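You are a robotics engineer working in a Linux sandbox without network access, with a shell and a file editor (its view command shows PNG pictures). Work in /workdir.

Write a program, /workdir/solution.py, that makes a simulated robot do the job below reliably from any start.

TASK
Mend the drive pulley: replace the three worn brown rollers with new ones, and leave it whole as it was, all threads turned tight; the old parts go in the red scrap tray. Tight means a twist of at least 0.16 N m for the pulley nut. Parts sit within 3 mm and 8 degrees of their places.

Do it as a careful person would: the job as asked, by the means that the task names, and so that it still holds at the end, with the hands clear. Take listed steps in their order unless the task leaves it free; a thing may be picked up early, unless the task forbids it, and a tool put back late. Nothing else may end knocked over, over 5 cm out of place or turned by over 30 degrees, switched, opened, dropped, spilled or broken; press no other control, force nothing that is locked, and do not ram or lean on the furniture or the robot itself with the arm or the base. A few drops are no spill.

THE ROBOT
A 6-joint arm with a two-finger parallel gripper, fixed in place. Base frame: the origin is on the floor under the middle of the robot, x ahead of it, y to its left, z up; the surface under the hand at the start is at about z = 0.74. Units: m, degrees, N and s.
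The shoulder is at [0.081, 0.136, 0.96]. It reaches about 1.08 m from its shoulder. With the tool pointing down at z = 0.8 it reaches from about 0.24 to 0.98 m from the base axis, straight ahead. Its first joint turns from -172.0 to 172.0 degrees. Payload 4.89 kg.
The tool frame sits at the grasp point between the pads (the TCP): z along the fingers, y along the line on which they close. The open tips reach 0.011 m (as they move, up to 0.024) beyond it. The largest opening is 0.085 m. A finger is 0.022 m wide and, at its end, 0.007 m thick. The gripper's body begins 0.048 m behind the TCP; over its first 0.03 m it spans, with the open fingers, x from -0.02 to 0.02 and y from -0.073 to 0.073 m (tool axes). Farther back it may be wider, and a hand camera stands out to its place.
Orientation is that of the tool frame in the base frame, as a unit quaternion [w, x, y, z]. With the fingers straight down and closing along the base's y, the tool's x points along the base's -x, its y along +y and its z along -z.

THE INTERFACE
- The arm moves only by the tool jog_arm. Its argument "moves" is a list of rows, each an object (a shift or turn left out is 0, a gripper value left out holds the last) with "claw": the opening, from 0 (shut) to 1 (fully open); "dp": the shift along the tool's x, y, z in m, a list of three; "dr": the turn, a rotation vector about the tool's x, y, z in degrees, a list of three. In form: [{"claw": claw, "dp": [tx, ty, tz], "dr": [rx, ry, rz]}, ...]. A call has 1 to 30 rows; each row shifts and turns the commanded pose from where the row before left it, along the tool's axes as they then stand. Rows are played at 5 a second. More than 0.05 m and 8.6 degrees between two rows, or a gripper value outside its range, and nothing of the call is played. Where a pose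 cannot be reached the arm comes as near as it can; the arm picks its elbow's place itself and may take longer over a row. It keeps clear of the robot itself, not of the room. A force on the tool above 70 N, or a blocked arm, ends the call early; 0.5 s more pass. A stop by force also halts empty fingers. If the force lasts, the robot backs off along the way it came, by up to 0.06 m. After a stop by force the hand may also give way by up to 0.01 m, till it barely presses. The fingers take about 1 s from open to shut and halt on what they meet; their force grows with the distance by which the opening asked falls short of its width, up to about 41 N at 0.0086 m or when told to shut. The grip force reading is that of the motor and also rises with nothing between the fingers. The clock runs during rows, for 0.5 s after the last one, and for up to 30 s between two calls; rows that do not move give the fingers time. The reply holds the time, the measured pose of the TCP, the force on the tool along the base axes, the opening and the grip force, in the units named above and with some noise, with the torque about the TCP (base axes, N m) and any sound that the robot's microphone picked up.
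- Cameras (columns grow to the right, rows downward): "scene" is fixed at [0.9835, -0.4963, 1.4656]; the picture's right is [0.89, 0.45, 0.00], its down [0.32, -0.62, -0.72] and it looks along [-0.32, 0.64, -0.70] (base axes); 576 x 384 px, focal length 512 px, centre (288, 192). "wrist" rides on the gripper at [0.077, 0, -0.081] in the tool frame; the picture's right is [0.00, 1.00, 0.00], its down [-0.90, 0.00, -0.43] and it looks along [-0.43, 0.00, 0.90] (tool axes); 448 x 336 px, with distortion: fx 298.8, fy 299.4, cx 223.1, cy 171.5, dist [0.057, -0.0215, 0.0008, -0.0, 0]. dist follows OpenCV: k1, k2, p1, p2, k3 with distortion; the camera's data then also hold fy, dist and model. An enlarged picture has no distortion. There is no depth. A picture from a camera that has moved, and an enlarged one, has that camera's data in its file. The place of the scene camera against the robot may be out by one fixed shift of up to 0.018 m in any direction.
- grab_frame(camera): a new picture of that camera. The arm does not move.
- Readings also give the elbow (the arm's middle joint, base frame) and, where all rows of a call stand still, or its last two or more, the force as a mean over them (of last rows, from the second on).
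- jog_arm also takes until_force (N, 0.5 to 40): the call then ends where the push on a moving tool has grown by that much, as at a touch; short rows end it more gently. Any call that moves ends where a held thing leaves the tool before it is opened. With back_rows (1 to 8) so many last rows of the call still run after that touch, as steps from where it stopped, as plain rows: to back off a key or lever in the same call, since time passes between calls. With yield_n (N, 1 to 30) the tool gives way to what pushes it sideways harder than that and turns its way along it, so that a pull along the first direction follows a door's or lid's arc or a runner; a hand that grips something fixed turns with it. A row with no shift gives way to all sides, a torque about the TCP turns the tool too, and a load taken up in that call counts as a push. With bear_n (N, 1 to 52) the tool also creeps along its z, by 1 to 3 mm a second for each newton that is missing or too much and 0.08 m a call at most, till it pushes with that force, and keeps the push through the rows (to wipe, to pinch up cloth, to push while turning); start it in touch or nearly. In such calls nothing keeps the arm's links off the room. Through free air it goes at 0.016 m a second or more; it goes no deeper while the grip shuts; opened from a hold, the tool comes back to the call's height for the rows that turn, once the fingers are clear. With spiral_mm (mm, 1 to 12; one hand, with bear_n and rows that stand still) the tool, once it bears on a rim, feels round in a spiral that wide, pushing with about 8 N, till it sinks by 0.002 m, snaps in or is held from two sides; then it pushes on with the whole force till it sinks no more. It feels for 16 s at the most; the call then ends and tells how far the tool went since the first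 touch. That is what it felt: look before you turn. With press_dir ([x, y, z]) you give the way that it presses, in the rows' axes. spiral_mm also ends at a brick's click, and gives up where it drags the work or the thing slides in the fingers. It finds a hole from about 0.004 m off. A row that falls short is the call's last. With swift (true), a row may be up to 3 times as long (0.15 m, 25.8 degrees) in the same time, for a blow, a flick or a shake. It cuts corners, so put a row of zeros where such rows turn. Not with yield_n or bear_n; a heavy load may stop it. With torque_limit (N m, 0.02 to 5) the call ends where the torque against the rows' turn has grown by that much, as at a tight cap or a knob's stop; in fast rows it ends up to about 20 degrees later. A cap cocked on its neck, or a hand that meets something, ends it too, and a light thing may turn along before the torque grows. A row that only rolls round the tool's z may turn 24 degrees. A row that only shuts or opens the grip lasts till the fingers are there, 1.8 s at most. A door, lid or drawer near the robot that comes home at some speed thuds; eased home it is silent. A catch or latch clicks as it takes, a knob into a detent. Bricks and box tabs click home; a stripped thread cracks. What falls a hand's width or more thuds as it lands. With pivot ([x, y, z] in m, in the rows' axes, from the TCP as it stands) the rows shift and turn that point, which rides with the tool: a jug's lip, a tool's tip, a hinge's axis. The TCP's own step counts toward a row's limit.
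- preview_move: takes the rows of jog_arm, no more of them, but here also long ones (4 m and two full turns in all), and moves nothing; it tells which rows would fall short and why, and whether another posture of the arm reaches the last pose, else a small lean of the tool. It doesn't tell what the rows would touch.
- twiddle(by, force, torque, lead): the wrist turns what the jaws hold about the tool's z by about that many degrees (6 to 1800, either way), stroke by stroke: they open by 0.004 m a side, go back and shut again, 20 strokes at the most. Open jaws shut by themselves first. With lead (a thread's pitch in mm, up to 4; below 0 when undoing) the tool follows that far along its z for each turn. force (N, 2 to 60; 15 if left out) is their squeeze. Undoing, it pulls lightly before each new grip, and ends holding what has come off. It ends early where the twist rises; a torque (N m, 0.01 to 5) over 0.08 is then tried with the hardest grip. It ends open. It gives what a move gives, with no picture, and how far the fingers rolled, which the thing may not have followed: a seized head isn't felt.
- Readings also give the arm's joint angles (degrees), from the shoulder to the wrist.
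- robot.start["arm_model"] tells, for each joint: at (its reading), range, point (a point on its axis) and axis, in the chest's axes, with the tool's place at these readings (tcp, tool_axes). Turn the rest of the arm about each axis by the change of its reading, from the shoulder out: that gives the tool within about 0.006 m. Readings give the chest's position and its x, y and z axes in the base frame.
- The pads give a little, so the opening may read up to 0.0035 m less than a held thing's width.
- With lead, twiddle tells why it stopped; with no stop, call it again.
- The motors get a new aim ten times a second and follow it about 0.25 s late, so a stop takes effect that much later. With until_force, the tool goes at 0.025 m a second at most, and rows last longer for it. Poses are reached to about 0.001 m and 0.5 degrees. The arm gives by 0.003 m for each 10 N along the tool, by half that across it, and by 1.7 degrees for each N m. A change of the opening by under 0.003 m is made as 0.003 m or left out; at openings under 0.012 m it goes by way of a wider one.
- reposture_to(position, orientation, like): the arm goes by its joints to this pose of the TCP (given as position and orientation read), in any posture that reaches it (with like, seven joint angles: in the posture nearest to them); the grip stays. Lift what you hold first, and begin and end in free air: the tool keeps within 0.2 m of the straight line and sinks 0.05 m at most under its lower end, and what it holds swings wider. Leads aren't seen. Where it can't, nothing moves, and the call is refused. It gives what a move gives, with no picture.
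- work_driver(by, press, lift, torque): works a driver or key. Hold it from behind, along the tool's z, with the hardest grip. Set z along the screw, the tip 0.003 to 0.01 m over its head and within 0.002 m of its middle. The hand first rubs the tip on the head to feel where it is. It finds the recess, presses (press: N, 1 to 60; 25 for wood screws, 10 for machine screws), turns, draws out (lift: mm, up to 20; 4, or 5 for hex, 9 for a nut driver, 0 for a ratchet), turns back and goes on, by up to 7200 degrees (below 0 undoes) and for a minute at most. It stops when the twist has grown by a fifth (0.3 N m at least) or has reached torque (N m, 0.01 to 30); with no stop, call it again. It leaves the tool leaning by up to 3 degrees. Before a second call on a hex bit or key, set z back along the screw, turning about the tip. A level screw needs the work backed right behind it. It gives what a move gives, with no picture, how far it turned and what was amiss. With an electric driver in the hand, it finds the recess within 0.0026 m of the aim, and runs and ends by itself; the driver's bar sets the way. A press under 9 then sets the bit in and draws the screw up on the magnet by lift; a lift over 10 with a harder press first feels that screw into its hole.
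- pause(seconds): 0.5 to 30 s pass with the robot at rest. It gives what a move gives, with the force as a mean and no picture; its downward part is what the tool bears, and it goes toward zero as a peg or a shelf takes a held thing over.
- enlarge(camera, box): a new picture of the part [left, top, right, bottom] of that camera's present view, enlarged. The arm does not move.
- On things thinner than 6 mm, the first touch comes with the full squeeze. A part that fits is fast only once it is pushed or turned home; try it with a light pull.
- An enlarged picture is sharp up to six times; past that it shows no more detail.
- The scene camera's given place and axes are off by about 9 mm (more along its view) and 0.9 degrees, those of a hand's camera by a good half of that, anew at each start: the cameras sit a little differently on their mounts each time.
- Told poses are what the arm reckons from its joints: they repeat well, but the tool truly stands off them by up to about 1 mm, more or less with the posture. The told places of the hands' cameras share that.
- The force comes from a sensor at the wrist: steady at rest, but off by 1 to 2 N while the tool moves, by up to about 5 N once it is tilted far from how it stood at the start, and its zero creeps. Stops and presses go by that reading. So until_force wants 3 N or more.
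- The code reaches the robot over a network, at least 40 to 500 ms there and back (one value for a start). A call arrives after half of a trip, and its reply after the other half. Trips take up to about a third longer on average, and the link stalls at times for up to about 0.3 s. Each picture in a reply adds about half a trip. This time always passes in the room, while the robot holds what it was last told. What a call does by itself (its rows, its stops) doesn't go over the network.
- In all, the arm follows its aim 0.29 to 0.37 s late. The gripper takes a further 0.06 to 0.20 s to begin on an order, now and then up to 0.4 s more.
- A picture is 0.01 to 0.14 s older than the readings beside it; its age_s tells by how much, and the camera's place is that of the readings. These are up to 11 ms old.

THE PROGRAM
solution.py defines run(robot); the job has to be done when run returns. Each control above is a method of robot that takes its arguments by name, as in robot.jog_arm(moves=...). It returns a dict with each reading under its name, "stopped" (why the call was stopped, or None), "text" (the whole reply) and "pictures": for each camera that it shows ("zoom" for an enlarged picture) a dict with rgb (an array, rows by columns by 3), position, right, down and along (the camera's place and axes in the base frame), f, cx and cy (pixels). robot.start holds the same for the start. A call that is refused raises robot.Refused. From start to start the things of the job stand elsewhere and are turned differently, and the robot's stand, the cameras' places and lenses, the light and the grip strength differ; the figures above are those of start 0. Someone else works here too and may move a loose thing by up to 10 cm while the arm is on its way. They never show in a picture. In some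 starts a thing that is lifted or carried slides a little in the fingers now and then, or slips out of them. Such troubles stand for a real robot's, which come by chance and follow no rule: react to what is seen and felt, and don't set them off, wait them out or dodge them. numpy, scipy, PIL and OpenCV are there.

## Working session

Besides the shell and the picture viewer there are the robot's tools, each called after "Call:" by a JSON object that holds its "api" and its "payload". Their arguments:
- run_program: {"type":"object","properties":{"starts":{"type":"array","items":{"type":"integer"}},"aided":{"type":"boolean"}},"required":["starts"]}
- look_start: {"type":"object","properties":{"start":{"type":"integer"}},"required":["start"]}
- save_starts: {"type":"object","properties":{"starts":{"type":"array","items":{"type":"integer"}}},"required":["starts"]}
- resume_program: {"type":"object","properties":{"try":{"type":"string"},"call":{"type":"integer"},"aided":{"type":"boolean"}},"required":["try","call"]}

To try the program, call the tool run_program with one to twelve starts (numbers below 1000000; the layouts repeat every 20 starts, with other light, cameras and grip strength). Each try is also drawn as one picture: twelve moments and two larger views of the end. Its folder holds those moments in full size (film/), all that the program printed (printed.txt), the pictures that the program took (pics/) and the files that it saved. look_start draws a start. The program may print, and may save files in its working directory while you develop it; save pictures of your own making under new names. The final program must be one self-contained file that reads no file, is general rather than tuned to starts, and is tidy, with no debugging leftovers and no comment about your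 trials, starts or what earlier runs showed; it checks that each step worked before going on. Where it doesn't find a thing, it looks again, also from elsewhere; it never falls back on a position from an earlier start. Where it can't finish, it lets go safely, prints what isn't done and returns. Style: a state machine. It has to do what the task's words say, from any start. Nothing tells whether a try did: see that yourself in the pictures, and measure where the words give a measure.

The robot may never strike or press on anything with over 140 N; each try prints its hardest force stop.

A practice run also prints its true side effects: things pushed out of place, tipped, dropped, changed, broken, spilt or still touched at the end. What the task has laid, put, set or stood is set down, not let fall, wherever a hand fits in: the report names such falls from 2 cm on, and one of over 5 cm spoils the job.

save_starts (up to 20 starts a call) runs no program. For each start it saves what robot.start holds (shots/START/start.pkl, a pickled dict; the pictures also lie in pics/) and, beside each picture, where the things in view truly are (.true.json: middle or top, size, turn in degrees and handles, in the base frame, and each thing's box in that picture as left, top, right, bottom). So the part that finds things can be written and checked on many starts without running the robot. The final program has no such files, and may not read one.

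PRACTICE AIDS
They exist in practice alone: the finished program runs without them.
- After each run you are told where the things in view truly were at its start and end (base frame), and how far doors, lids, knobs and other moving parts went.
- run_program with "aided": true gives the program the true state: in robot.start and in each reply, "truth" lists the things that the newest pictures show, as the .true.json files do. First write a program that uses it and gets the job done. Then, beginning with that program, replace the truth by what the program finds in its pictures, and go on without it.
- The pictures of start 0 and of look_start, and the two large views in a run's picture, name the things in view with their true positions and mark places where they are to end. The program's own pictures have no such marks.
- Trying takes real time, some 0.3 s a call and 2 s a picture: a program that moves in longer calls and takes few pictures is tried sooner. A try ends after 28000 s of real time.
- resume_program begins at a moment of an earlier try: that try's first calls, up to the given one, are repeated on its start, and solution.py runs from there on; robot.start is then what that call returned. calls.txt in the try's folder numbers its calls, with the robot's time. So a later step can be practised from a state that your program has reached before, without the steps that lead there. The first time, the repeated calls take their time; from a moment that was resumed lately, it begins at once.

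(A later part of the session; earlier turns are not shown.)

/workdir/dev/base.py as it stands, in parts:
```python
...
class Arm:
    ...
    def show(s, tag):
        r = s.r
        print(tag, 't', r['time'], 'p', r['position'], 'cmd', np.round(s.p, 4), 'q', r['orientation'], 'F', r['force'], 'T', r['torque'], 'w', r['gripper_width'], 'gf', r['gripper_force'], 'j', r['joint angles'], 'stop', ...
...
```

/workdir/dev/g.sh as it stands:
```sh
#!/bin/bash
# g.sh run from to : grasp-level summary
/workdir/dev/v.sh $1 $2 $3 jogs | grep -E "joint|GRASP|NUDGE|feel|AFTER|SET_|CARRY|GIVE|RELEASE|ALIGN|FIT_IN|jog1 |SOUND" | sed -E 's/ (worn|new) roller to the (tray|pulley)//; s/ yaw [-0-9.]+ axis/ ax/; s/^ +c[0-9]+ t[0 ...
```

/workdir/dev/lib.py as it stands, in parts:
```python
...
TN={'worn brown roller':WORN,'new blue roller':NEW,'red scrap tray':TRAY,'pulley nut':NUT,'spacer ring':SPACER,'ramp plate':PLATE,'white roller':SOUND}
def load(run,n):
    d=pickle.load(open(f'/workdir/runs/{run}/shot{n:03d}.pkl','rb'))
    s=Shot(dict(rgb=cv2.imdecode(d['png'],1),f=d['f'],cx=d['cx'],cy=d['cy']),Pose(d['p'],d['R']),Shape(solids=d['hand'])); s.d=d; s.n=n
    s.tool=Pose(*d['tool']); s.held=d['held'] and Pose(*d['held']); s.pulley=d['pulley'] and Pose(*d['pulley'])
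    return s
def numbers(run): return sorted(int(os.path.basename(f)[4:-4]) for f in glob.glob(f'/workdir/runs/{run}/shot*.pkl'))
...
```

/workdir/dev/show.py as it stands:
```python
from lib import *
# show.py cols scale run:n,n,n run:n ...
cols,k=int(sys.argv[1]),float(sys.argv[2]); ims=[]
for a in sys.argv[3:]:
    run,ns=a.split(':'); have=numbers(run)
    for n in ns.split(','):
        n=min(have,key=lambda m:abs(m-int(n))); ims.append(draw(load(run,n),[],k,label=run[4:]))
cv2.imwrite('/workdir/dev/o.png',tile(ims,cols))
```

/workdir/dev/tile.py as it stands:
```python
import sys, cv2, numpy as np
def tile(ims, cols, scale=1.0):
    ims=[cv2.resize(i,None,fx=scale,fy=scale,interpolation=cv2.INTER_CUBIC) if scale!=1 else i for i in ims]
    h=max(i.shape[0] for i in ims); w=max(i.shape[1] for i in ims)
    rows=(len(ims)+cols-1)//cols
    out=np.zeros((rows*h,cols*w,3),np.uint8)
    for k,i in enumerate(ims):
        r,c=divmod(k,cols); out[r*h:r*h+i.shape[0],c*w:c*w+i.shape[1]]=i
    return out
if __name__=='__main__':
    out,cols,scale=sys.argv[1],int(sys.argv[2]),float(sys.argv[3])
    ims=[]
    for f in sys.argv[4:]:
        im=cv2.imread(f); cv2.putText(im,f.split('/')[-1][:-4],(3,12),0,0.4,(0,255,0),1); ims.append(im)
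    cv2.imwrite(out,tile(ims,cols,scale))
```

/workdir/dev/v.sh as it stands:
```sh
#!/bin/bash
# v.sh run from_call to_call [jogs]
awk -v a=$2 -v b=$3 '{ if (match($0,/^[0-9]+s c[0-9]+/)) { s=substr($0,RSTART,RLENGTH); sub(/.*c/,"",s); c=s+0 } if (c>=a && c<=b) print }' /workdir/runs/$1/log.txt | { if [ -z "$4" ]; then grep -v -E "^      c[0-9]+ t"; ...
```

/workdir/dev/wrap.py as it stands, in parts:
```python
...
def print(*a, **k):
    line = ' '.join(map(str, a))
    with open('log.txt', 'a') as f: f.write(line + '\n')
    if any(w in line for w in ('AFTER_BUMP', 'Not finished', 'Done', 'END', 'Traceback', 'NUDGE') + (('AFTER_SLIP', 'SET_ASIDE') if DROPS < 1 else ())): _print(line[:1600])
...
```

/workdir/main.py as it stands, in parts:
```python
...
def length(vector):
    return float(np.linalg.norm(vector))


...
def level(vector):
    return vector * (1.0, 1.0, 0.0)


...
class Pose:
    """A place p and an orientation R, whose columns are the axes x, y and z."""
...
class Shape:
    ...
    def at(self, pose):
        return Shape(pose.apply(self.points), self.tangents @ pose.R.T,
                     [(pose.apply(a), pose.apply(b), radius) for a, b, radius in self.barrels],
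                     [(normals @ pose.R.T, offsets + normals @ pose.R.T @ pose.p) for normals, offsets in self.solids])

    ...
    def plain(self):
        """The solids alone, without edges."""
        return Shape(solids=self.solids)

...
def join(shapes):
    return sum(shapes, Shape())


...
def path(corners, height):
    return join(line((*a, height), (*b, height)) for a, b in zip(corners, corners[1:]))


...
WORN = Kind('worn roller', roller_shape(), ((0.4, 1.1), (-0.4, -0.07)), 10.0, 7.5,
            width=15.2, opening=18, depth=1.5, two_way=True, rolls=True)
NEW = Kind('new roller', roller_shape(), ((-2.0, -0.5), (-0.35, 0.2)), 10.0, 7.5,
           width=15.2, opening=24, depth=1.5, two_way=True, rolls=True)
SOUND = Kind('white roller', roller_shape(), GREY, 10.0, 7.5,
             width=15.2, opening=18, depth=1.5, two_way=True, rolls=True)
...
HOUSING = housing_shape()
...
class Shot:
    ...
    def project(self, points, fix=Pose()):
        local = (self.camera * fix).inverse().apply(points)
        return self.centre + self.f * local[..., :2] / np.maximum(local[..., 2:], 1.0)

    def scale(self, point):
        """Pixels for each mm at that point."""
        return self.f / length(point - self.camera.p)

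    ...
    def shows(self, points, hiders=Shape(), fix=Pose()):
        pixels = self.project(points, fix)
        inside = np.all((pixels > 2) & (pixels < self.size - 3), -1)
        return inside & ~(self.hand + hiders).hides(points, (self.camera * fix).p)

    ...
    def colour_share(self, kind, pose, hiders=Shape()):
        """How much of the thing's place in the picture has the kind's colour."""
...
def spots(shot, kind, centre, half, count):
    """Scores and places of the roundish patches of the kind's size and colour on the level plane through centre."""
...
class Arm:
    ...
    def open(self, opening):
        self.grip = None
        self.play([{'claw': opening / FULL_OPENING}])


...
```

```bash
cd /workdir; dev/v.sh 032_start125 260 345 | cut -c1-190 | head -70; ls runs/032_start125 | grep shot | tr '\n' ' ' | cut -c1-900
```

```text
599s c260 APPROACH new roller to the pulley w 84.8 z 876.3 roll 100
    joint at[568.5 -173.7 755.6] yaw -106.6 axis[0.30 0.95 -0.04] err[0.5 -0.7 -0.4] yaw 163 tilt 90 cov 1.00
    s260 first
604s c262 GRASP new roller to the pulley w 23.7 z 806.3 roll -16
    feel left None off[0.6 0.1 -0.0] F 0.4
611s c265 CARRY new roller to the pulley w 15.1 z 778.3 roll -14
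      SIMULATED drop over the pulley
620s c269 AFTER_SLIP new roller to the pulley w 0.0 z 856.8 roll 19
620s c269 LOCATE new roller to the pulley w 0.0 z 856.8 roll 19
    s271 new roller cov 0.00 at[581.0 -382.5 749.9] yaw 6.4 axis[0.93 0.38 0.01] err[9.0 -27.5 -36.1] yaw 30 tilt 90
    s276 new roller cov 0.97 at[581.4 -481.0 749.4] yaw -84.2 axis[-0.11 0.99 -0.03] err[0.4 -0.0 -0.6] yaw -174 tilt 90
    s276 new roller cov 0.97 at[581.5 -481.6 750.0] yaw -84.6 axis[-0.10 0.99 -0.02] err[0.5 -0.6 0.0] yaw -174 tilt 90
    s278 new roller cov 0.95 at[581.5 -480.9 750.0] yaw -84.1 axis[-0.11 0.99 -0.02] err[0.5 0.1 0.0] yaw -174 tilt 90
634s c278 APPROACH new roller to the pulley w 85.3 z 876.5 roll 100
    joint at[581.4 -480.9 749.5] yaw -83.7 axis[-0.09 1.00 -0.03] err[0.4 0.1 -0.5] yaw -174 tilt 90 cov 0.89
    s278 first
638s c280 GRASP new roller to the pulley w 23.9 z 802.7 roll -60
    feel left None off[0.3 -0.2 0.1] F 0.1
650s c283 CARRY new roller to the pulley w 15.1 z 772.3 roll -58
655s c285 ALIGN new roller to the pulley w 14.8 z 836.4 roll -21
    s286 new roller cov 0.88 at[516.3 -354.7 813.6] yaw -80.7 axis[0.50 0.87 -0.01] err[-0.7 -0.7 0.6] yaw 150 tilt 90
655s c286 FIT_IN new roller to the pulley w 14.8 z 836.4 roll -21
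    feel left 1.0 off[-0.7 -0.1 1.0] F 1.4
660s c288 RELEASE new roller to the pulley w 14.8 z 809.6 roll -21
    s291 new roller cov 1.00 at[518.8 -354.2 785.8] yaw -0.5 axis[0.50 0.87 0.00] err[-0.2 -0.2 -0.2] yaw 150 tilt 90
664s c291 LOCATE new roller to the pulley w 18.7 z 860.4 roll -21
    s300 new roller cov 0.68 at[519.0 -382.2 785.8] yaw 30.2 axis[0.50 -0.86 -0.00] err[0.0 2.8 -2.2] yaw -128 tilt 33
    s300 new roller cov 0.62 at[517.5 -382.1 793.1] yaw 0.0 axis[-0.00 -0.00 1.00] err[-1.5 2.9 5.1] yaw -128 tilt 33
    s300 new roller cov 0.62 at[517.6 -382.1 792.7] yaw 0.0 axis[-0.00 -0.00 1.00] err[-1.4 2.9 4.7] yaw -128 tilt 33
    s300 new roller cov 0.94 at[518.6 -379.0 790.7] yaw -119.9 axis[-0.11 -0.39 0.92] err[-0.4 6.0 2.7] yaw -128 tilt 33
    s300 new roller cov 1.00 at[519.5 -379.8 783.7] yaw -119.8 axis[-0.13 -0.37 0.92] err[0.5 5.2 -4.3] yaw -128 tilt 33
    s309 new roller cov 0.62 at[518.9 -382.5 785.8] yaw 29.9 axis[0.50 -0.87 0.00] err[-0.1 2.5 -2.2] yaw -128 tilt 33
    s309 new roller cov 0.60 at[517.4 -382.2 793.1] yaw 0.0 axis[0.00 -0.00 1.00] err[-1.6 2.8 5.1] yaw -128 tilt 33
    s309 new roller cov 0.60 at[517.4 -382.2 792.9] yaw 0.0 axis[-0.00 -0.00 1.00] err[-1.6 2.8 4.9] yaw -128 tilt 33
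    s309 new roller cov 0.81 at[517.5 -385.6 795.2] yaw 90.0 axis[0.00 0.52 0.85] err[-1.5 -0.6 7.2] yaw -128 tilt 33
    s309 new roller cov 0.82 at[517.4 -385.5 796.4] yaw 90.0 axis[-0.01 0.54 0.84] err[-1.6 -0.5 8.4] yaw -128 tilt 33
    s322 new roller cov 0.46 at[517.1 -383.6 785.8] yaw 30.0 axis[0.50 -0.87 0.00] err[-1.9 1.4 -2.2] yaw -128 tilt 33
    s322 new roller cov 0.53 at[517.2 -388.1 796.0] yaw 14.5 axis[0.97 0.25 0.01] err[-1.8 -3.1 8.0] yaw -128 tilt 33
    s322 new roller cov 0.53 at[517.2 -388.1 796.0] yaw 14.5 axis[0.97 0.25 0.01] err[-1.8 -3.1 8.0] yaw -128 tilt 33
    s322 new roller cov 0.80 at[518.9 -386.6 792.5] yaw 89.8 axis[-0.10 0.48 0.87] err[-0.1 -1.6 4.5] yaw -128 tilt 33
    s322 new roller cov 0.75 at[518.8 -386.5 791.9] yaw 89.6 axis[-0.08 0.50 0.86] err[-0.2 -1.5 3.9] yaw -128 tilt 33
    s326 new roller cov 0.49 at[858.4 -36.8 749.7] yaw 178.9 axis[1.00 -0.01 -0.00] err[286.4 318.2 -36.3] yaw 30 tilt 90
    s326 new roller cov 0.50 at[858.4 -36.7 749.5] yaw -0.8 axis[1.00 -0.01 0.00] err[286.4 318.3 -36.5] yaw 30 tilt 90
    s326 new roller cov 0.36 at[860.1 -36.8 750.7] yaw 0.4 axis[0.96 -0.02 0.26] err[288.1 318.2 -35.3] yaw 30 tilt 90
    s327 new roller cov 0.40 at[821.8 -38.5 749.7] yaw 90.2 axis[-0.00 1.00 0.03] err[249.8 316.5 -36.3] yaw 30 tilt 90
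    s327 new roller cov 0.39 at[821.8 -38.5 749.7] yaw 90.0 axis[-0.00 1.00 0.03] err[249.8 316.5 -36.3] yaw 30 tilt 90
    s327 new roller cov 0.46 at[823.3 -40.3 759.1] yaw 90.0 axis[0.01 0.95 0.32] err[251.3 314.7 -26.9] yaw 30 tilt 90
    s327 new roller cov 0.47 at[823.5 -40.7 761.6] yaw 90.1 axis[0.02 0.95 0.31] err[251.5 314.3 -24.4] yaw 30 tilt 90
    s332 new roller cov 0.45 at[790.0 -38.0 749.8] yaw 88.7 axis[0.02 1.00 0.01] err[218.0 317.0 -36.2] yaw 30 tilt 90
    s332 new roller cov 0.45 at[790.0 -38.0 749.7] yaw 88.6 axis[0.02 1.00 0.01] err[218.0 317.0 -36.3] yaw 30 tilt 90
    s332 new roller cov 0.44 at[790.1 -37.3 751.4] yaw 90.0 axis[-0.00 0.93 0.36] err[218.1 317.7 -34.6] yaw 30 tilt 90
    s332 new roller cov 0.47 at[790.0 -36.3 747.4] yaw 90.0 axis[-0.00 0.90 0.44] err[218.0 318.7 -38.6] yaw 30 tilt 90
    s333 new roller cov 0.45 at[826.6 -38.3 749.7] yaw 89.6 axis[0.00 1.00 0.02] err[254.6 316.7 -36.3] yaw 30 tilt 90
    s333 new roller cov 0.48 at[826.6 -38.4 749.8] yaw 89.8 axis[-0.00 1.00 0.03] err[254.6 316.6 -36.2] yaw 30 tilt 90
    s333 new roller cov 0.43 at[817.5 -40.6 751.5] yaw 59.9 axis[0.42 0.84 0.33] err[245.5 314.4 -34.5] yaw 30 tilt 90
    s333 new roller cov 0.45 at[817.5 -40.8 752.3] yaw 59.9 axis[0.42 0.85 0.33] err[245.5 314.2 -33.7] yaw 30 tilt 90
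730s c333 GIVE_UP new roller to the pulley w 84.8 z 1059.6 roll -100
Not finished: the new roller is nowhere to be seen.
Stages not done: change the rollers; close the pulley and tighten its nut
Steps left of the first of them: new roller to the pulley
END t 734.1 bench 739.82 calls 334
shot001.pkl shot003.pkl shot005.pkl shot007.pkl shot009.pkl shot011.pkl shot013.pkl shot015.pkl shot017.pkl shot022.pkl shot077.pkl shot080.pkl shot090.pkl shot093.pkl shot103.pkl shot106.pkl shot108.pkl shot109.pkl shot111.pkl shot120.pkl shot121.pkl shot123.pkl shot130.pkl shot136.pkl shot139.pkl shot149.pkl shot150.pkl shot152.pkl shot157.pkl shot158.pkl shot159.pkl shot161.pkl shot168.pkl shot169.pkl shot170.pkl shot171.pkl shot172.pkl shot178.pkl shot181.pkl shot191.pkl shot192.pkl shot194.pkl shot201.pkl shot202.pkl shot203.pkl shot209.pkl shot212.pkl shot213.pkl shot215.pkl shot217.pkl shot226.pkl shot227.pkl shot229.pkl shot231.pkl shot232.pkl shot234.pkl shot236.pkl shot237.pkl shot239.pkl shot241.pkl shot247.pkl shot252.pkl shot254.pkl shot256.pkl shot257.pkl shot259.pkl shot260.pkl shot262.pkl shot271.pkl shot273.pkl shot275.pkl shot276.pkl shot278.pkl shot280.pkl shot286.pkl 
```

```bash
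cd /workdir; dev/v.sh 032_start125 108 131 | cut -c1-190 | head -40; python3 dev/show.py 2 1.0 032_start125:108,120,121,123
```

```text
262s c109 LOCATE worn roller to the tray w 85.3 z 1060.0 roll -13
262s c109 APPROACH worn roller to the tray w 85.3 z 1060.0 roll -13
    s111 worn roller cov 0.96 at[571.5 -354.7 785.8] yaw -149.9 axis[-0.50 0.87 0.00] err[-0.5 -0.7 -0.2] yaw 30 tilt 90
268s c111 GRASP worn roller to the tray w 17.7 z 859.7 roll -77
    feel left None off[-0.2 -0.1 -0.3] F 0.6
276s c114 CARRY worn roller to the tray w 14.8 z 808.4 roll -77
      SIMULATED drop over the pulley
282s c118 AFTER_SLIP worn roller to the tray w 0.0 z 868.0 roll -83
282s c118 LOCATE worn roller to the tray w 0.0 z 868.0 roll -83
    s120 worn roller cov 0.00 at[555.9 -402.0 749.8] yaw -148.9 axis[-0.52 0.86 -0.00] err[10.9 -1.0 -36.2] yaw -90 tilt 90
    s121 worn roller cov 0.97 at[518.5 -385.7 785.8] yaw 29.7 axis[0.50 -0.87 -0.00] err[-26.5 15.3 -0.2] yaw -90 tilt 90
    s121 worn roller cov 0.90 at[521.5 -385.5 792.5] yaw -59.9 axis[-0.50 0.87 -0.03] err[-23.5 15.5 6.5] yaw -90 tilt 90
    s121 worn roller cov 0.93 at[521.2 -385.6 791.7] yaw -59.8 axis[-0.50 0.86 -0.04] err[-23.8 15.4 5.7] yaw -90 tilt 90
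    s121 worn roller cov 0.78 at[523.5 -386.8 798.8] yaw -150.0 axis[-0.84 -0.49 0.24] err[-21.5 14.2 12.8] yaw -90 tilt 90
    s121 worn roller cov 0.82 at[524.6 -386.4 800.5] yaw -150.1 axis[-0.85 -0.50 0.17] err[-20.4 14.6 14.5] yaw -90 tilt 90
286s c121 APPROACH worn roller to the tray w 85.3 z 875.4 roll 100
    joint at[518.5 -385.7 785.7] yaw -57.7 axis[-0.50 0.87 -0.00] err[-26.5 15.3 -0.3] yaw -90 tilt 90 cov 0.75
    s121 first
292s c123 GRASP worn roller to the tray w 28.9 z 860.1 roll -83
    feel hold cost 1024 room 0.8 w 19.8 depth -3.5
    feel left None off[0.5 -0.6 -0.5] F 0.5
314s c127 CARRY worn roller to the tray w 17.2 z 813.6 roll -75
    s130 scrap tray cov 0.98 at[478.9 -519.7 752.3] yaw -53.9 axis[0.00 -0.01 1.00] err[-0.1 0.3 -1.7] yaw -54 tilt 0
324s c131 SET_DOWN worn roller to the tray w 15.1 z 812.0 roll -5
    feel left -2.1 off[0.2 -0.2 -2.1] F 0.6
```

View /workdir/dev/o.png

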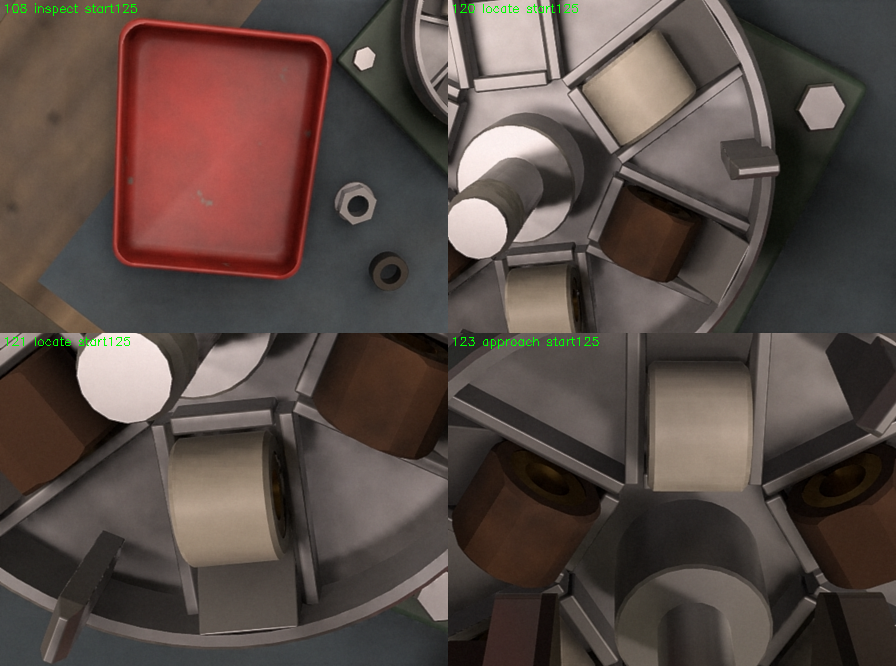

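```bash
cd /workdir; sed -n 1,40p dev/t6.py; cat dev/show.py | head -30; dev/g.sh 032_start123 100 9999 | cut -c1-170 | head -70
```

```text
from pairs import *
from multiprocessing import Pool
cv2.setNumThreads(1)
P=pickle.load(open('pairs.pkl','rb'))
def one(c):
    a,b,kind,pose,hiders=setup(c); t=time.time()
    cov,p=match_both(a,b,kind,pose,hiders)
    return c,cov,p.p-c['true'],tilterr(c,kind,p),length(a.camera.p-b.camera.p),angle_between(a.camera.p-p.p,b.camera.p-p.p),time.time()-t
with Pool(2) as pool: R=pool.map(one,P)
good=[length(r[2])<2.5 and abs(r[3])<8 for r in R]; acc=[r[1]>SEEN-0.1 for r in R]
print('good',sum(good),'of',len(R),'good&acc',sum(g and a for g,a in zip(good,acc)),'bad&acc',sum(a and not g for g,a in zip(good,acc)),'t',np.mean([r[-1] for r in R]),'median angle',np.median([r[5] for r in R]))
for g,a,(c,cov,e,t,base,ang,_) in zip(good,acc,R):
    if not(g and a): print(c['run'],c['a'],c['b'],c['kind'][:4],round(cov,2),np.round(e,1),round(t),c['tilt'],'angle',round(ang))
from lib import *
# show.py cols scale run:n,n,n run:n ...
cols,k=int(sys.argv[1]),float(sys.argv[2]); ims=[]
for a in sys.argv[3:]:
    run,ns=a.split(':'); have=numbers(run)
    for n in ns.split(','):
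        n=min(have,key=lambda m:abs(m-int(n))); ims.append(draw(load(run,n),[],k,label=run[4:]))
cv2.imwrite('/workdir/dev/o.png',tile(ims,cols))

248s c100 RELEASE ramp plate to the mat w 27.9 z 770.0 roll 13 | w 37.6
266s c111 GRASP w 17.5 z 861.4 roll -84 | feel left None | w 14.8
273s c114 CARRY w 14.8 z 808.8 roll -84 | w 18.9 | w 0.0
281s c118 AFTER_SLIP w 0.0 z 861.2 roll -32
 joint at[480.7 -453.4 800.1] ax[-0.89 -0.07 0.45] err[3.7 1.6 12.1] yaw 101 tilt 104 cov 0.32
 joint at[476.8 -455.6 789.6] ax[-0.96 -0.08 0.28] err[-0.2 -0.6 1.6] yaw 101 tilt 104 cov 0.72
304s c128 GRASP w 17.9 z 859.0 roll 23 | feel hold cost 1071 room -0.5 w 20.8 depth -3.5 | feel left 0.8 | w 0.0 | w 24.8 | w 24.8 | w 24.8
 joint at[477.6 -456.5 787.0] ax[1.00 -0.01 -0.09] err[0.6 -0.5 0.0] yaw 94 tilt 99 cov 0.80
340s c140 GRASP w 20.4 z 857.9 roll 25 | feel hold cost 974 room -1.2 w 23.2 depth -1.0 | feel left 5.8 | w 0.0 | w 26.8 | w 26.8 | w 26.8
 joint at[477.1 -455.4 787.9] ax[1.00 0.00 -0.06] err[0.1 0.6 -0.1] yaw 92 tilt 95 cov 0.81
385s c151 GRASP w 24.1 z 857.0 roll -53 | feel hold cost 1066 room -0.8 w 24.6 depth -1.0 | feel left None | w 21.2
411s c155 CARRY w 21.2 z 815.0 roll -39
412s c156 AFTER_SLIP w 0.0 z 875.7 roll -38
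 joint at[477.4 -455.9 787.7] ax[0.99 -0.00 -0.15] err[0.4 0.1 0.7] yaw 93 tilt 101 cov 0.78
423s c161 GRASP w 20.4 z 858.3 roll 25 | feel hold cost 1040 room -1.1 w 20.0 depth -1.0 | feel left 7.6 | w 0.0 | w 23.7 | w 24.1
450s c167 NUDGE w 24.1 z 856.6 roll -53 | feel left -0.1 | w 0.0
 joint at[477.4 -456.0 786.4] ax[0.99 -0.01 -0.15] err[0.4 0.0 -0.6] yaw 92 tilt 99 cov 0.85
474s c176 GRASP w 24.4 z 857.1 roll -54 | feel hold cost 741 room -2.7 w 20.0 depth -1.0 | feel left 11.5 | w 24.4 | w 24.4
 joint at[476.6 -455.9 786.9] ax[0.97 -0.02 -0.23] err[-0.4 0.1 -0.1] yaw 92 tilt 99 cov 0.82
503s c185 GRASP w 26.8 z 859.1 roll 63 | feel hold cost 820 room -2.8 w 22.8 depth 1.5 | feel left 9.2 | w 0.0 | w 26.8 | w 26.8 | w 26.8
 joint at[476.5 -456.6 787.9] ax[0.97 -0.02 -0.23] err[-0.5 -0.6 0.9] yaw 92 tilt 100 cov 0.70
536s c196 GRASP w 27.2 z 856.0 roll -41 | feel hold cost 1318 room -0.5 w 22.9 depth -1.0 | feel left 5.6 | w 0.0 | w 26.8 | w 26.8
554s c201 NUDGE w 26.8 z 849.9 roll -41 | w 26.8 | feel left -1.0 | w 0.0
 joint at[477.5 -455.9 786.9] ax[0.99 -0.02 -0.13] err[0.5 0.1 -0.1] yaw 90 tilt 99 cov 0.88
581s c212 GRASP w 28.3 z 856.4 roll -42 | feel hold cost 1145 room -1.0 w 22.5 depth -3.5 | feel left 6.8 | w 0.0 | w 26.8 | w 26.8 | w 26.8
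 joint at[477.8 -455.9 787.7] ax[0.99 -0.02 -0.13] err[0.8 0.1 0.7] yaw 90 tilt 101 cov 0.82
619s c223 GRASP w 26.0 z 856.3 roll -56 | feel hold cost 826 room -2.0 w 22.4 depth 1.5 | feel left 9.0 | w 0.0 | w 26.8 | w 26.8 | w 26.8
 joint at[477.0 -455.7 788.9] ax[-0.99 0.00 0.16] err[-0.0 0.3 1.9] yaw 91 tilt 101 cov 0.71
656s c234 GRASP w 24.4 z 856.5 roll -54 | feel hold cost 1119 room -0.1 w 24.4 depth -1.0 | feel left 1.5 | w 20.8
678s c238 CARRY w 20.8 z 814.6 roll -38
679s c239 AFTER_SLIP w 0.0 z 878.4 roll -38
 joint at[477.4 -455.9 786.3] ax[1.00 -0.00 -0.04] err[0.4 0.1 0.3] yaw 90 tilt 95 cov 0.88
686s c244 GRASP w 17.9 z 860.5 roll -61 | feel hold cost 928 room -2.7 w 20.3 depth -1.0 | feel left 11.5 | w 24.1
703s c248 NUDGE w 24.1 z 855.7 roll -53 | w 24.1 | feel left 1.0 | w 0.0 | w 0.0
 joint at[477.5 -455.8 788.1] ax[0.99 -0.01 -0.14] err[0.5 0.2 1.1] yaw 90 tilt 98 cov 0.89
730s c260 GRASP w 26.4 z 837.5 roll 53 | feel hold cost 1275 room -0.8 w 24.5 depth -1.0 | feel left 5.4 | w 16.8
747s c263 CARRY w 16.8 z 817.4 roll 142
749s c264 AFTER_SLIP w 0.0 z 879.0 roll 143
 joint at[476.8 -455.7 788.9] ax[1.00 -0.00 -0.10] err[-0.2 0.3 1.9] yaw 88 tilt 97 cov 0.85
759s c269 GRASP w 20.0 z 857.8 roll 25 | feel hold cost 1085 room 0.0 w 24.5 depth -1.0 | feel left None | w 21.6
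778s c273 CARRY w 21.6 z 814.5 roll -38
780s c274 AFTER_SLIP w 0.0 z 877.6 roll -37
780s c274 GIVE_UP w 0.0 z 877.6 roll -37
```

```bash
cd /workdir; python3 dev/show.py 3 0.9 032_start123:121,128,140,151,161,176; dev/v.sh 032_start123 151 157 jogs | cut -c1-190
```

```text
385s c151 GRASP worn roller to the tray w 24.1 z 857.0 roll -53
    feel hold cost 1066 room -0.8 w 24.6 depth -1.0
      c152 t400.5 jog7 p[459.8 -458.4 838.5] j7 -39.2 F[0.9 0.9 0.4] Tz -0.02 w 28.9 
      c153 t402.4 jog4 p[465.6 -457.8 826.7] j7 -38.7 F[0.7 0.5 0.9] Tz -0.02 w 28.9 
      c154 t404.8 jog7 p[470.8 -458.6 813.0] j7 -38.1 F[0.1 0.1 0.4] Tz 0.01 w 28.9 
    feel left None off[-0.4 -0.6 0.6] F 0.4
      c155 t410.8 jog1 p[468.0 -461.6 815.0] j7 -39.0 F[-6.9 -7.8 3.9] Tz 0.22 w 21.2 
411s c155 CARRY worn roller to the tray w 21.2 z 815.0 roll -39
      c156 t412.4 jog3 p[471.6 -458.7 875.7] j7 -37.9 F[0.7 1.0 0.3] Tz -0.06 w 0.0 
412s c156 AFTER_SLIP worn roller to the tray w 0.0 z 875.7 roll -38
412s c156 LOCATE worn roller to the tray w 0.0 z 875.7 roll -38
      c157 t414.8 jog7 p[514.7 -425.3 877.0] j7 -100.2 F[-0.2 0.3 0.6] Tz 0.0 w 85.2 
    s158 worn roller cov 0.00 at[478.6 -455.9 751.6] yaw 170.9 axis[0.89 -0.43 -0.17] err[1.6 0.1 -35.4] yaw 93 tilt 101
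    s159 worn roller cov 0.67 at[476.3 -457.9 796.5] yaw 179.0 axis[1.00 -0.02 -0.05] err[-0.7 -1.9 9.5] yaw 93 tilt 101
    s159 worn roller cov 0.73 at[476.4 -457.7 795.6] yaw 179.2 axis[1.00 -0.01 -0.06] err[-0.6 -1.7 8.6] yaw 93 tilt 101
    s159 worn roller cov 0.67 at[477.4 -455.6 798.5] yaw 0.0 axis[0.94 -0.02 0.35] err[0.4 0.4 11.5] yaw 93 tilt 101
    s159 worn roller cov 0.76 at[477.1 -456.7 802.8] yaw 0.2 axis[0.95 -0.03 0.31] err[0.1 -0.7 15.8] yaw 93 tilt 101
```

View /workdir/dev/o.png

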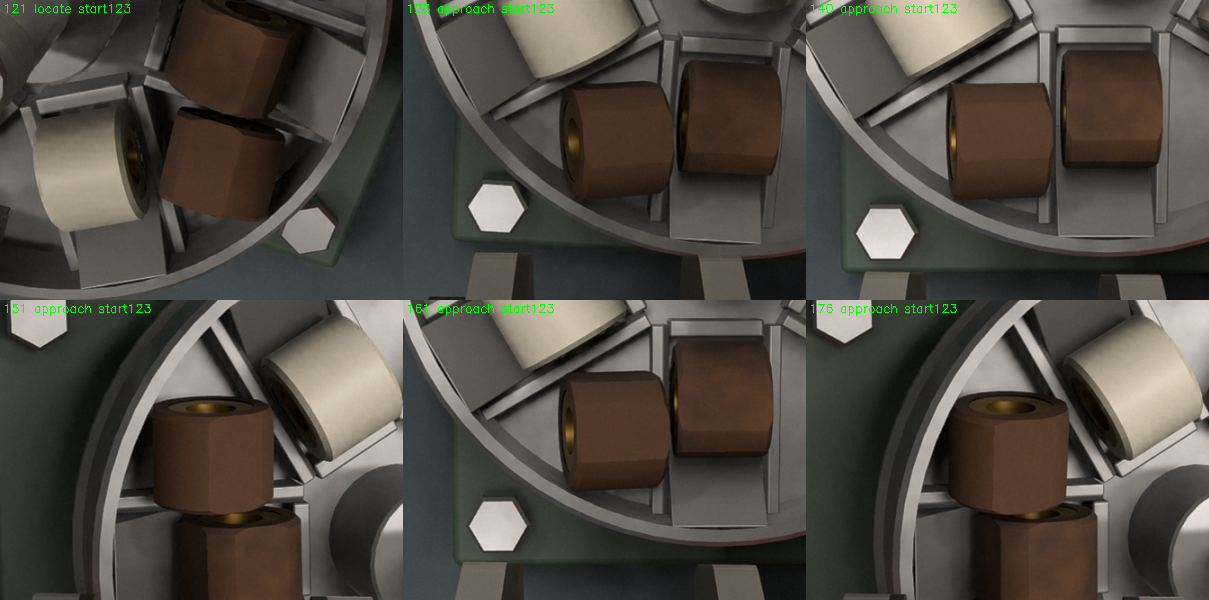

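```bash
cd /workdir; grep -n -B7 "AFTER_BUMP" runs/032_start120/log.txt runs/032_start122/log.txt | grep -v " s[0-9]* " | cut -d: -f2- | sed -E 's/^runs\/032_start//' | cut -c1-230 | head -60
```

```text
120/log.txt-371-      c116 t259.7 jog11 p[631.2 89.9 836.3] j7 -44.9 F[-0.5 -0.4 3.1] Tz 0.02 w 14.9 
120/log.txt-372-      c117 t260.9 jog1 p[631.2 89.9 835.5] j7 -45.4 F[0.0 0.1 1.5] Tz 0.01 w 18.9 
120/log.txt-373-      c118 t262.5 jog1 p[631.7 90.2 838.0] j7 -45.4 F[0.6 0.7 5.1] Tz 0.02 w 0.0 
120/log.txt-374-      SIMULATED drop over the pulley
120/log.txt-375-262s c118 AFTER_SLIP worn roller to the tray w 0.0 z 838.0 roll -45 F 5.1 T 0.02
120/log.txt-376-262s c118 LOCATE worn roller to the tray w 0.0 z 838.0 roll -45 F 5.1 T 0.02
 the held thing left the tool; the commanded pose is now the measured one
378:264s c119 AFTER_BUMP worn roller to the tray w 0.0 z 873.3 roll -45 F -0.3 T 0.0
--
120/log.txt-391-      c126 t283.4 jog8 p[612.7 103.8 859.2] j7 2.8 F[-0.8 -0.3 0.1] Tz 0.05 w 28.4 
120/log.txt-392-      c127 t285.4 jog6 p[612.4 98.7 834.5] j7 2.3 F[-0.1 -0.5 0.7] Tz 0.04 w 28.4 
120/log.txt-393-      c128 t287.6 jog7 p[613.4 95.5 820.0] j7 2.0 F[-0.1 -0.8 0.4] Tz 0.04 w 28.4 
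120/log.txt-394-    feel left None off[0.6 0.1 0.6] F 0.4
120/log.txt-395-      c129 t289.0 jog1 p[613.1 97.9 828.7] j7 1.8 F[-4.5 4.5 22.3] Tz 0.21 w 5.9 
120/log.txt-396-      c130 t291.9 jog1 p[613.0 98.0 830.9] j7 1.8 F[-0.2 -1.1 0.2] Tz 0.02 w 28.9 
120/log.txt-397-      c131 t292.9 jog1 p[612.3 99.1 837.7] j7 2.4 F[-0.3 -0.3 -0.3] Tz 0.04 w 28.9 
398:293s c131 AFTER_BUMP worn roller to the tray w 28.9 z 837.7 roll 2 F -0.3 T 0.04
--
120/log.txt-756-      c339 t736.0 jog8 p[675.1 99.8 827.1] j7 56.8 F[0.2 0.0 0.0] Tz 0.02 w 24.3 
120/log.txt-757-      c340 t738.4 jog8 p[675.5 92.9 813.1] j7 55.9 F[1.6 1.9 1.7] Tz 0.08 w 24.8 
120/log.txt-758-    feel left None off[-0.0 -0.1 0.9] F 1.7
120/log.txt-759-      c341 t744.2 jog1 p[677.1 94.3 813.0] j7 56.0 F[6.2 6.1 0.3] Tz -0.08 w 21.3 
120/log.txt-760-744s c341 CARRY new roller to the pulley w 21.3 z 813.0 roll 56 F 0.3 T -0.08
 the force on the tool passed its limit at 70 N (the readings are from after the stop); the c
120/log.txt-762-      c343 t746.4 jog1 p[676.6 93.5 818.4] j7 55.7 F[-0.2 -0.7 -0.4] Tz 0.06 w 17.5 
763:746s c343 AFTER_BUMP new roller to the pulley w 17.5 z 818.4 roll 56 F -0.4 T 0.06
--
122/log.txt-465-      c169 t353.4 jog5 p[601.5 -563.1 854.3] j7 38.4 F[-0.6 0.3 0.8] Tz 0.01 w 25.4 
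122/log.txt-466-      c170 t355.6 jog7 p[596.3 -562.3 830.1] j7 38.7 F[0.1 0.4 0.6] Tz 0.02 w 25.4 
122/log.txt-467-      c171 t357.9 jog8 p[592.9 -562.9 814.3] j7 38.4 F[-0.4 0.4 2.3] Tz 0.01 w 25.4 
122/log.txt-468-    feel left None off[0.3 -0.3 0.0] F 2.3
122/log.txt-469-      c172 t359.3 jog1 p[592.7 -565.3 823.4] j7 38.5 F[-2.9 -1.6 17.3] Tz -0.03 w 0.0 
122/log.txt-470-      c173 t361.7 jog1 p[592.8 -565.4 823.9] j7 38.5 F[-0.6 -0.1 0.4] Tz -0.02 w 25.0 
122/log.txt-471-      c174 t362.7 jog1 p[601.5 -560.5 849.0] j7 38.4 F[-0.2 0.1 0.2] Tz -0.02 w 25.0 
472:363s c174 AFTER_BUMP worn roller to the tray w 25.0 z 849.0 roll 38 F 0.2 T -0.02
```

```bash
cd /workdir; grep -n -E "c119 |c131 t|c342 " -A0 runs/032_start120/log.txt | cut -c1-330; grep -n -E "c174 t" runs/032_start122/log.txt | cut -c1-300; ls runs/032_start120 | grep -v shot; sed -n 128,134p runs/032_start120/calls.txt | cut -c1-260;  sed -n 172,176p runs/032_start122/calls.txt | cut -c1-260
```

```text
377:      c119 t263.5 jog1 p[630.9 89.5 873.3] j7 -45.4 F[0.0 0.5 -0.3] Tz 0.0 w 0.0 stopped in row 1: the held thing left the tool; the commanded pose is now the measured one
378:264s c119 AFTER_BUMP worn roller to the tray w 0.0 z 873.3 roll -45 F -0.3 T 0.0
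--
397:      c131 t292.9 jog1 p[612.3 99.1 837.7] j7 2.4 F[-0.3 -0.3 -0.3] Tz 0.04 w 28.9 
--
761:      c342 t745.4 jog3 p[676.0 94.2 821.1] j7 55.8 F[-0.1 -0.7 0.8] Tz 0.05 w 10.0 stopped in row 3: the force on the tool passed its limit at 70 N (the readings are from after the stop); the c
471:      c174 t362.7 jog1 p[601.5 -560.5 849.0] j7 38.4 F[-0.2 0.1 0.2] Tz -0.02 w 25.0 
bare.png
calls.txt
film
film.png
log.txt
pics
printed.txt
solution.py
128 287.6 s jog_arm
129 289.0 s jog_arm
130 291.9 s jog_arm
131 292.9 s jog_arm
132 293.9 s jog_arm
133 295.5 s jog_arm
134 295.6 s enlarge
172 359.3 s jog_arm
173 361.7 s jog_arm
174 362.7 s jog_arm
175 363.6 s jog_arm
176 366.2 s jog_arm
```

```bash
cd /workdir/dev; cat lib.py | head -50; cat mkres.sh
```

```text
import sys,pickle,json,glob,os,time,numpy as np,cv2
PARTS=sorted(glob.glob('/workdir/'+os.environ.get('SRC','src')+'/[a-z]_*.py'))
exec(compile(''.join(open(f).read() for f in PARTS),'/workdir/main.py','exec'))
if 'SRC' not in os.environ: open('/workdir/main.py','w').write(''.join(open(f).read() for f in PARTS))
from tile import tile
KINDS={k.name:k for k in (NUT,SPACER,PLATE,WORN,NEW,SOUND,TRAY,PULLEY)}
TN={'worn brown roller':WORN,'new blue roller':NEW,'red scrap tray':TRAY,'pulley nut':NUT,'spacer ring':SPACER,'ramp plate':PLATE,'white roller':SOUND}
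def load(run,n):
    d=pickle.load(open(f'/workdir/runs/{run}/shot{n:03d}.pkl','rb'))
    s=Shot(dict(rgb=cv2.imdecode(d['png'],1),f=d['f'],cx=d['cx'],cy=d['cy']),Pose(d['p'],d['R']),Shape(solids=d['hand'])); s.d=d; s.n=n
    s.tool=Pose(*d['tool']); s.held=d['held'] and Pose(*d['held']); s.pulley=d['pulley'] and Pose(*d['pulley'])
    return s
def numbers(run): return sorted(int(os.path.basename(f)[4:-4]) for f in glob.glob(f'/workdir/runs/{run}/shot*.pkl'))
def draw(shot,items=(),k=1.0,hiders=Shape(),label=''):
    im=cv2.resize(shot.rgb[...,::-1].astype(np.uint8),None,fx=k,fy=k,interpolation=cv2.INTER_CUBIC if k>1 else cv2.INTER_AREA)
    for (shape,pose),col in zip(items,[(0,255,0),(255,0,255),(0,255,255),(255,255,0)]*5):
        for u,v in (shot.outline(shape,pose,hiders)[1]+.5)*k-.5: cv2.circle(im,(int(u*16),int(v*16)),16,col,-1,cv2.LINE_AA,4)
    cv2.putText(im,f"{shot.n} {shot.d['state']} {label}",(3,12),0,0.4,(0,255,0),1)
    return im
def truths(shot,name): return [t for t in shot.d['truth'] if t['name']==name and 'centre' in t]
#!/bin/bash
# mkres.sh RUN SHOT NUDGES
cd /workdir; dev/mk.sh none 1 0 0 >/dev/null; { echo "RESUME='/workdir/runs/$1/shot$2.pkl'; NUDGES=${3:-0}"; cat dev/res.py; } >> solution.py
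```

```bash
cd /workdir/dev; cat res.py; cat > t7.py <<'E'
from lib import *
from multiprocessing import Pool
cv2.setNumThreads(1)
def one(run):
    out=[]
    for n in numbers(run):
        try: d=pickle.load(open(f'/workdir/runs/{run}/shot{n:03d}.pkl','rb'))
        except Exception: continue
        if d['state'] not in('locate','approach','inspect','check_rollers','release') or 'roller' not in d['step']+d['state'] or not d['truth'] or not d['pulley']: continue
        s=load(run,n); hid=HOUSING.at(s.pulley).plain()
        for t in d['truth']:
            k=TN.get(t['name'])
            if k and k.rolls and 'centre' in t:
                p=Pose(np.array(t['centre'])*1e3); px=s.project(p.p)
                if s.scale(p.p)<2.5 or not s.shows(p.p[None]+Z*10,hid)[0] or np.any(px<30) or np.any(px>s.size-30): continue
                out.append((run,n,k.name,length(level(p.p-s.pulley.p))<55,*[s.colour_share(q,p) for q in (WORN,NEW,SOUND)]))
    return out
runs=[os.path.basename(r) for r in sorted(glob.glob('/workdir/runs/0[23]*_start*'))]
with Pool(3) as pool: R=sum(pool.map(one,runs),[])
pickle.dump(R,open('t7.pkl','wb'))
for name in 'worn roller','new roller','white roller':
  for inside in True,False:
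    A=np.array([r[4:] for r in R if r[2]==name and r[3]==inside])
    if len(A): print(name,inside,len(A),*[f'{q}: '+' '.join(f'{v:.2f}' for v in np.percentile(A[:,i],[0,1,5,50,95,99,100])) for i,q in enumerate('WNS')],sep=' | ')
E
python3 t7.py
```

```text
def run(robot):
    r = _Robot(robot); _G['rng'] = np.random.default_rng(SEED)
    d = _pickle.load(open(RESUME, 'rb'))
    r.start = dict(robot.start, pictures=robot.grab_frame(camera='wrist')['pictures'])
    job = Job(r); _G['job'] = job
    kinds = {k.name: k for k in (NUT, SPACER, PLATE, WORN, NEW, SOUND, TRAY)}
    job.pulley = Pose(*d['pulley']); job.bench = job.pulley.p[2]
    job.eyes.fix = (Pose(*d['tool']) * job.eyes.mount).inverse() * Pose(d['p'], d['R'])
    job.parts = [Part(kinds[n], q and Pose(*q)) for n, q in d['parts']]
    job.nut, job.spacer, job.plate, job.tray = job.parts[:4]; job.threaded = False
    job.mat = Mat([job.look(job.pulley.p, HIGH, 300, roll, 15) for roll in (60, -60)], job.pulley.p)
    name = d['step'].split(' to the ')[0]; cam = Pose(d['p'], d['R'])
    part = min((q for q in job.parts if q.kind.name == name and q.pose), key=lambda q: length(d['f'] * cam.inverse().apply(q.pose.p)[:2] / cam.inverse().apply(q.pose.p)[2] + (d['cx'] - 224, d['cy'] - 166)))
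    free = [p for p in job.pockets() if not any(q is not part and q.pose and length(q.pose.p - p.p) < 5 for q in job.parts)]
    part.seat = min(free, key=lambda p: length(p.p - part.pose.p))
    job.steps = [Step(part, d['step'].split(' to the ')[1])]; job.stages = [('x', lambda: None)]
    state = job.locate; nudges = NUDGES
    try:
        while state:
            try:
                state = state()
                if state == job.grasp and nudges: nudges -= 1; state = job.nudge
            except Slipped: state = job.after_slip
            except Bumped: state = job.after_bump
            except Stuck as e: state = job.when_stuck(e)
    except Exception: print(_tb.format_exc()[-1500:] + 'Traceback')
    print('END t', _G['t'], 'calls', _G['calls'])
worn roller | True | 651 | W: 0.15 0.33 0.40 0.75 0.95 0.99 1.00 | N: 0.00 0.00 0.00 0.00 0.00 0.00 0.00 | S: 0.00 0.01 0.02 0.17 0.65 0.88 0.95
worn roller | False | 355 | W: 0.05 0.05 0.25 0.76 0.99 1.00 1.00 | N: 0.00 0.00 0.00 0.00 0.00 0.00 0.06 | S: 0.01 0.01 0.03 0.21 0.69 0.79 0.92
new roller | True | 289 | W: 0.00 0.00 0.00 0.00 0.03 0.06 0.06 | N: 0.38 0.42 0.48 0.84 1.00 1.00 1.00 | S: 0.00 0.00 0.00 0.04 0.26 0.31 0.38
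new roller | False | 811 | W: 0.00 0.00 0.00 0.01 0.04 0.06 0.07 | N: 0.21 0.33 0.63 0.89 0.99 1.00 1.00 | S: 0.00 0.00 0.00 0.04 0.09 0.18 0.24
white roller | True | 923 | W: 0.00 0.00 0.00 0.02 0.13 0.17 0.28 | N: 0.00 0.00 0.00 0.00 0.00 0.02 0.22 | S: 0.58 0.66 0.71 0.94 1.00 1.00 1.00
white roller | False | 1 | W: 0.28 0.28 0.28 0.28 0.28 0.28 0.28 | N: 0.00 0.00 0.00 0.00 0.00 0.00 0.00 | S: 1.00 1.00 1.00 1.00 1.00 1.00 1.00
```

```bash
cd /workdir; tail -40 runs/032_start121/log.txt | grep -E "^[0-9]+s|SIMUL|Not" | cut -c1-150; ls runs/032_start121/shot* | tail -22 | tr '\n' ' ' | sed 's/runs.032_start121.shot//g'; cd dev; cat > t8.py <<'E'
from lib import *
run='032_start121'; P=np.array([474,-787,750.])
for n in numbers(run)[-22:]:
    s=load(run,n)
    if s.shows(P[None])[0]:
        sp=spots(s,WORN,np.append(s.pulley.p[:2],751.5),500,30)
        print(n,s.scale(P),[(i,round(float(a),3)) for i,(a,p) in enumerate(sp) if length(level(p-P))<20],[round(float(a),3) for a,_ in sp[:5]], s.pulley.p)
E
python3 t8.py
```

```text
427s c224 GIVE_UP worn roller to the tray w 85.1 z 1059.8 roll 100 F -0.3 T 0.03
Not finished: the worn roller is nowhere to be seen.
195.pkl 196.pkl 198.pkl 199.pkl 200.pkl 202.pkl 204.pkl 205.pkl 207.pkl 208.pkl 209.pkl 211.pkl 212.pkl 213.pkl 215.pkl 216.pkl 217.pkl 219.pkl 220.pkl 221.pkl 223.pkl 224.pkl 
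```

```bash
cd /workdir; python3 dev/show.py 3 0.9 032_start121:195,196,200,205,209,220; grep -n "SIMUL" -B3 runs/032_start121/log.txt | tail -5 | cut -c1-150; grep "joint at" runs/032_start121/log.txt | head -1
```

```text
--
437-      c155 t337.1 jog8 p[608.1 -529.9 856.3] j7 -78.2 F[0.4 -0.1 0.5] Tz 0.04 w 14.7 
438-      c156 t338.9 jog1 p[608.1 -529.9 856.3] j7 -78.2 F[0.6 0.0 0.4] Tz 0.03 w 18.9 
439-      c157 t340.3 jog1 p[608.1 -529.9 856.3] j7 -78.2 F[0.6 -0.2 0.5] Tz 0.03 w 0.0 
440:      SIMULATED drop over the pulley
    joint at[645.1 -520.1 803.7] yaw 29.6 axis[0.00 0.00 1.00] err[0.1 -0.1 -0.3] yaw -90 tilt 0 fix[1.34 -2.02 6.21][0.28 -0.36 0.12]
```

View /workdir/dev/o.png

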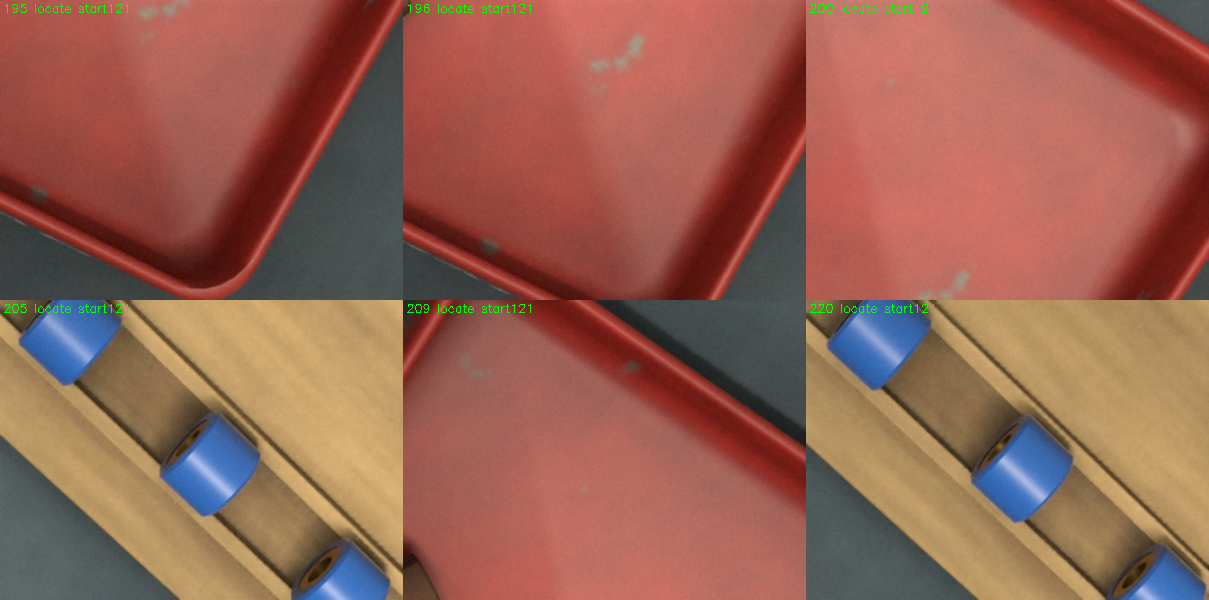

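```bash
cd /workdir/dev; sed -i 's/numbers(run)\[-22:\]/[n for n in numbers(run) if n>157]/' t8.py; python3 t8.py; python3 - <<'E'
from lib import *
run='032_start121'
L=[n for n in numbers(run) if n>157 and load(run,n).scale(load(run,n).pulley.p)<1.2 ]
print(L)
os.system('python3 show.py 3 0.9 %s:%s'%(run,','.join(map(str,L[:6]))))
E
```

```text
174 0.5602753552055628 [(2, 0.337), (3, 0.268)] [0.439, 0.425, 0.337, 0.268, 0.048] [ 645.07008352 -520.07220503  739.91526999]
[161, 174, 188, 202, 213]
```

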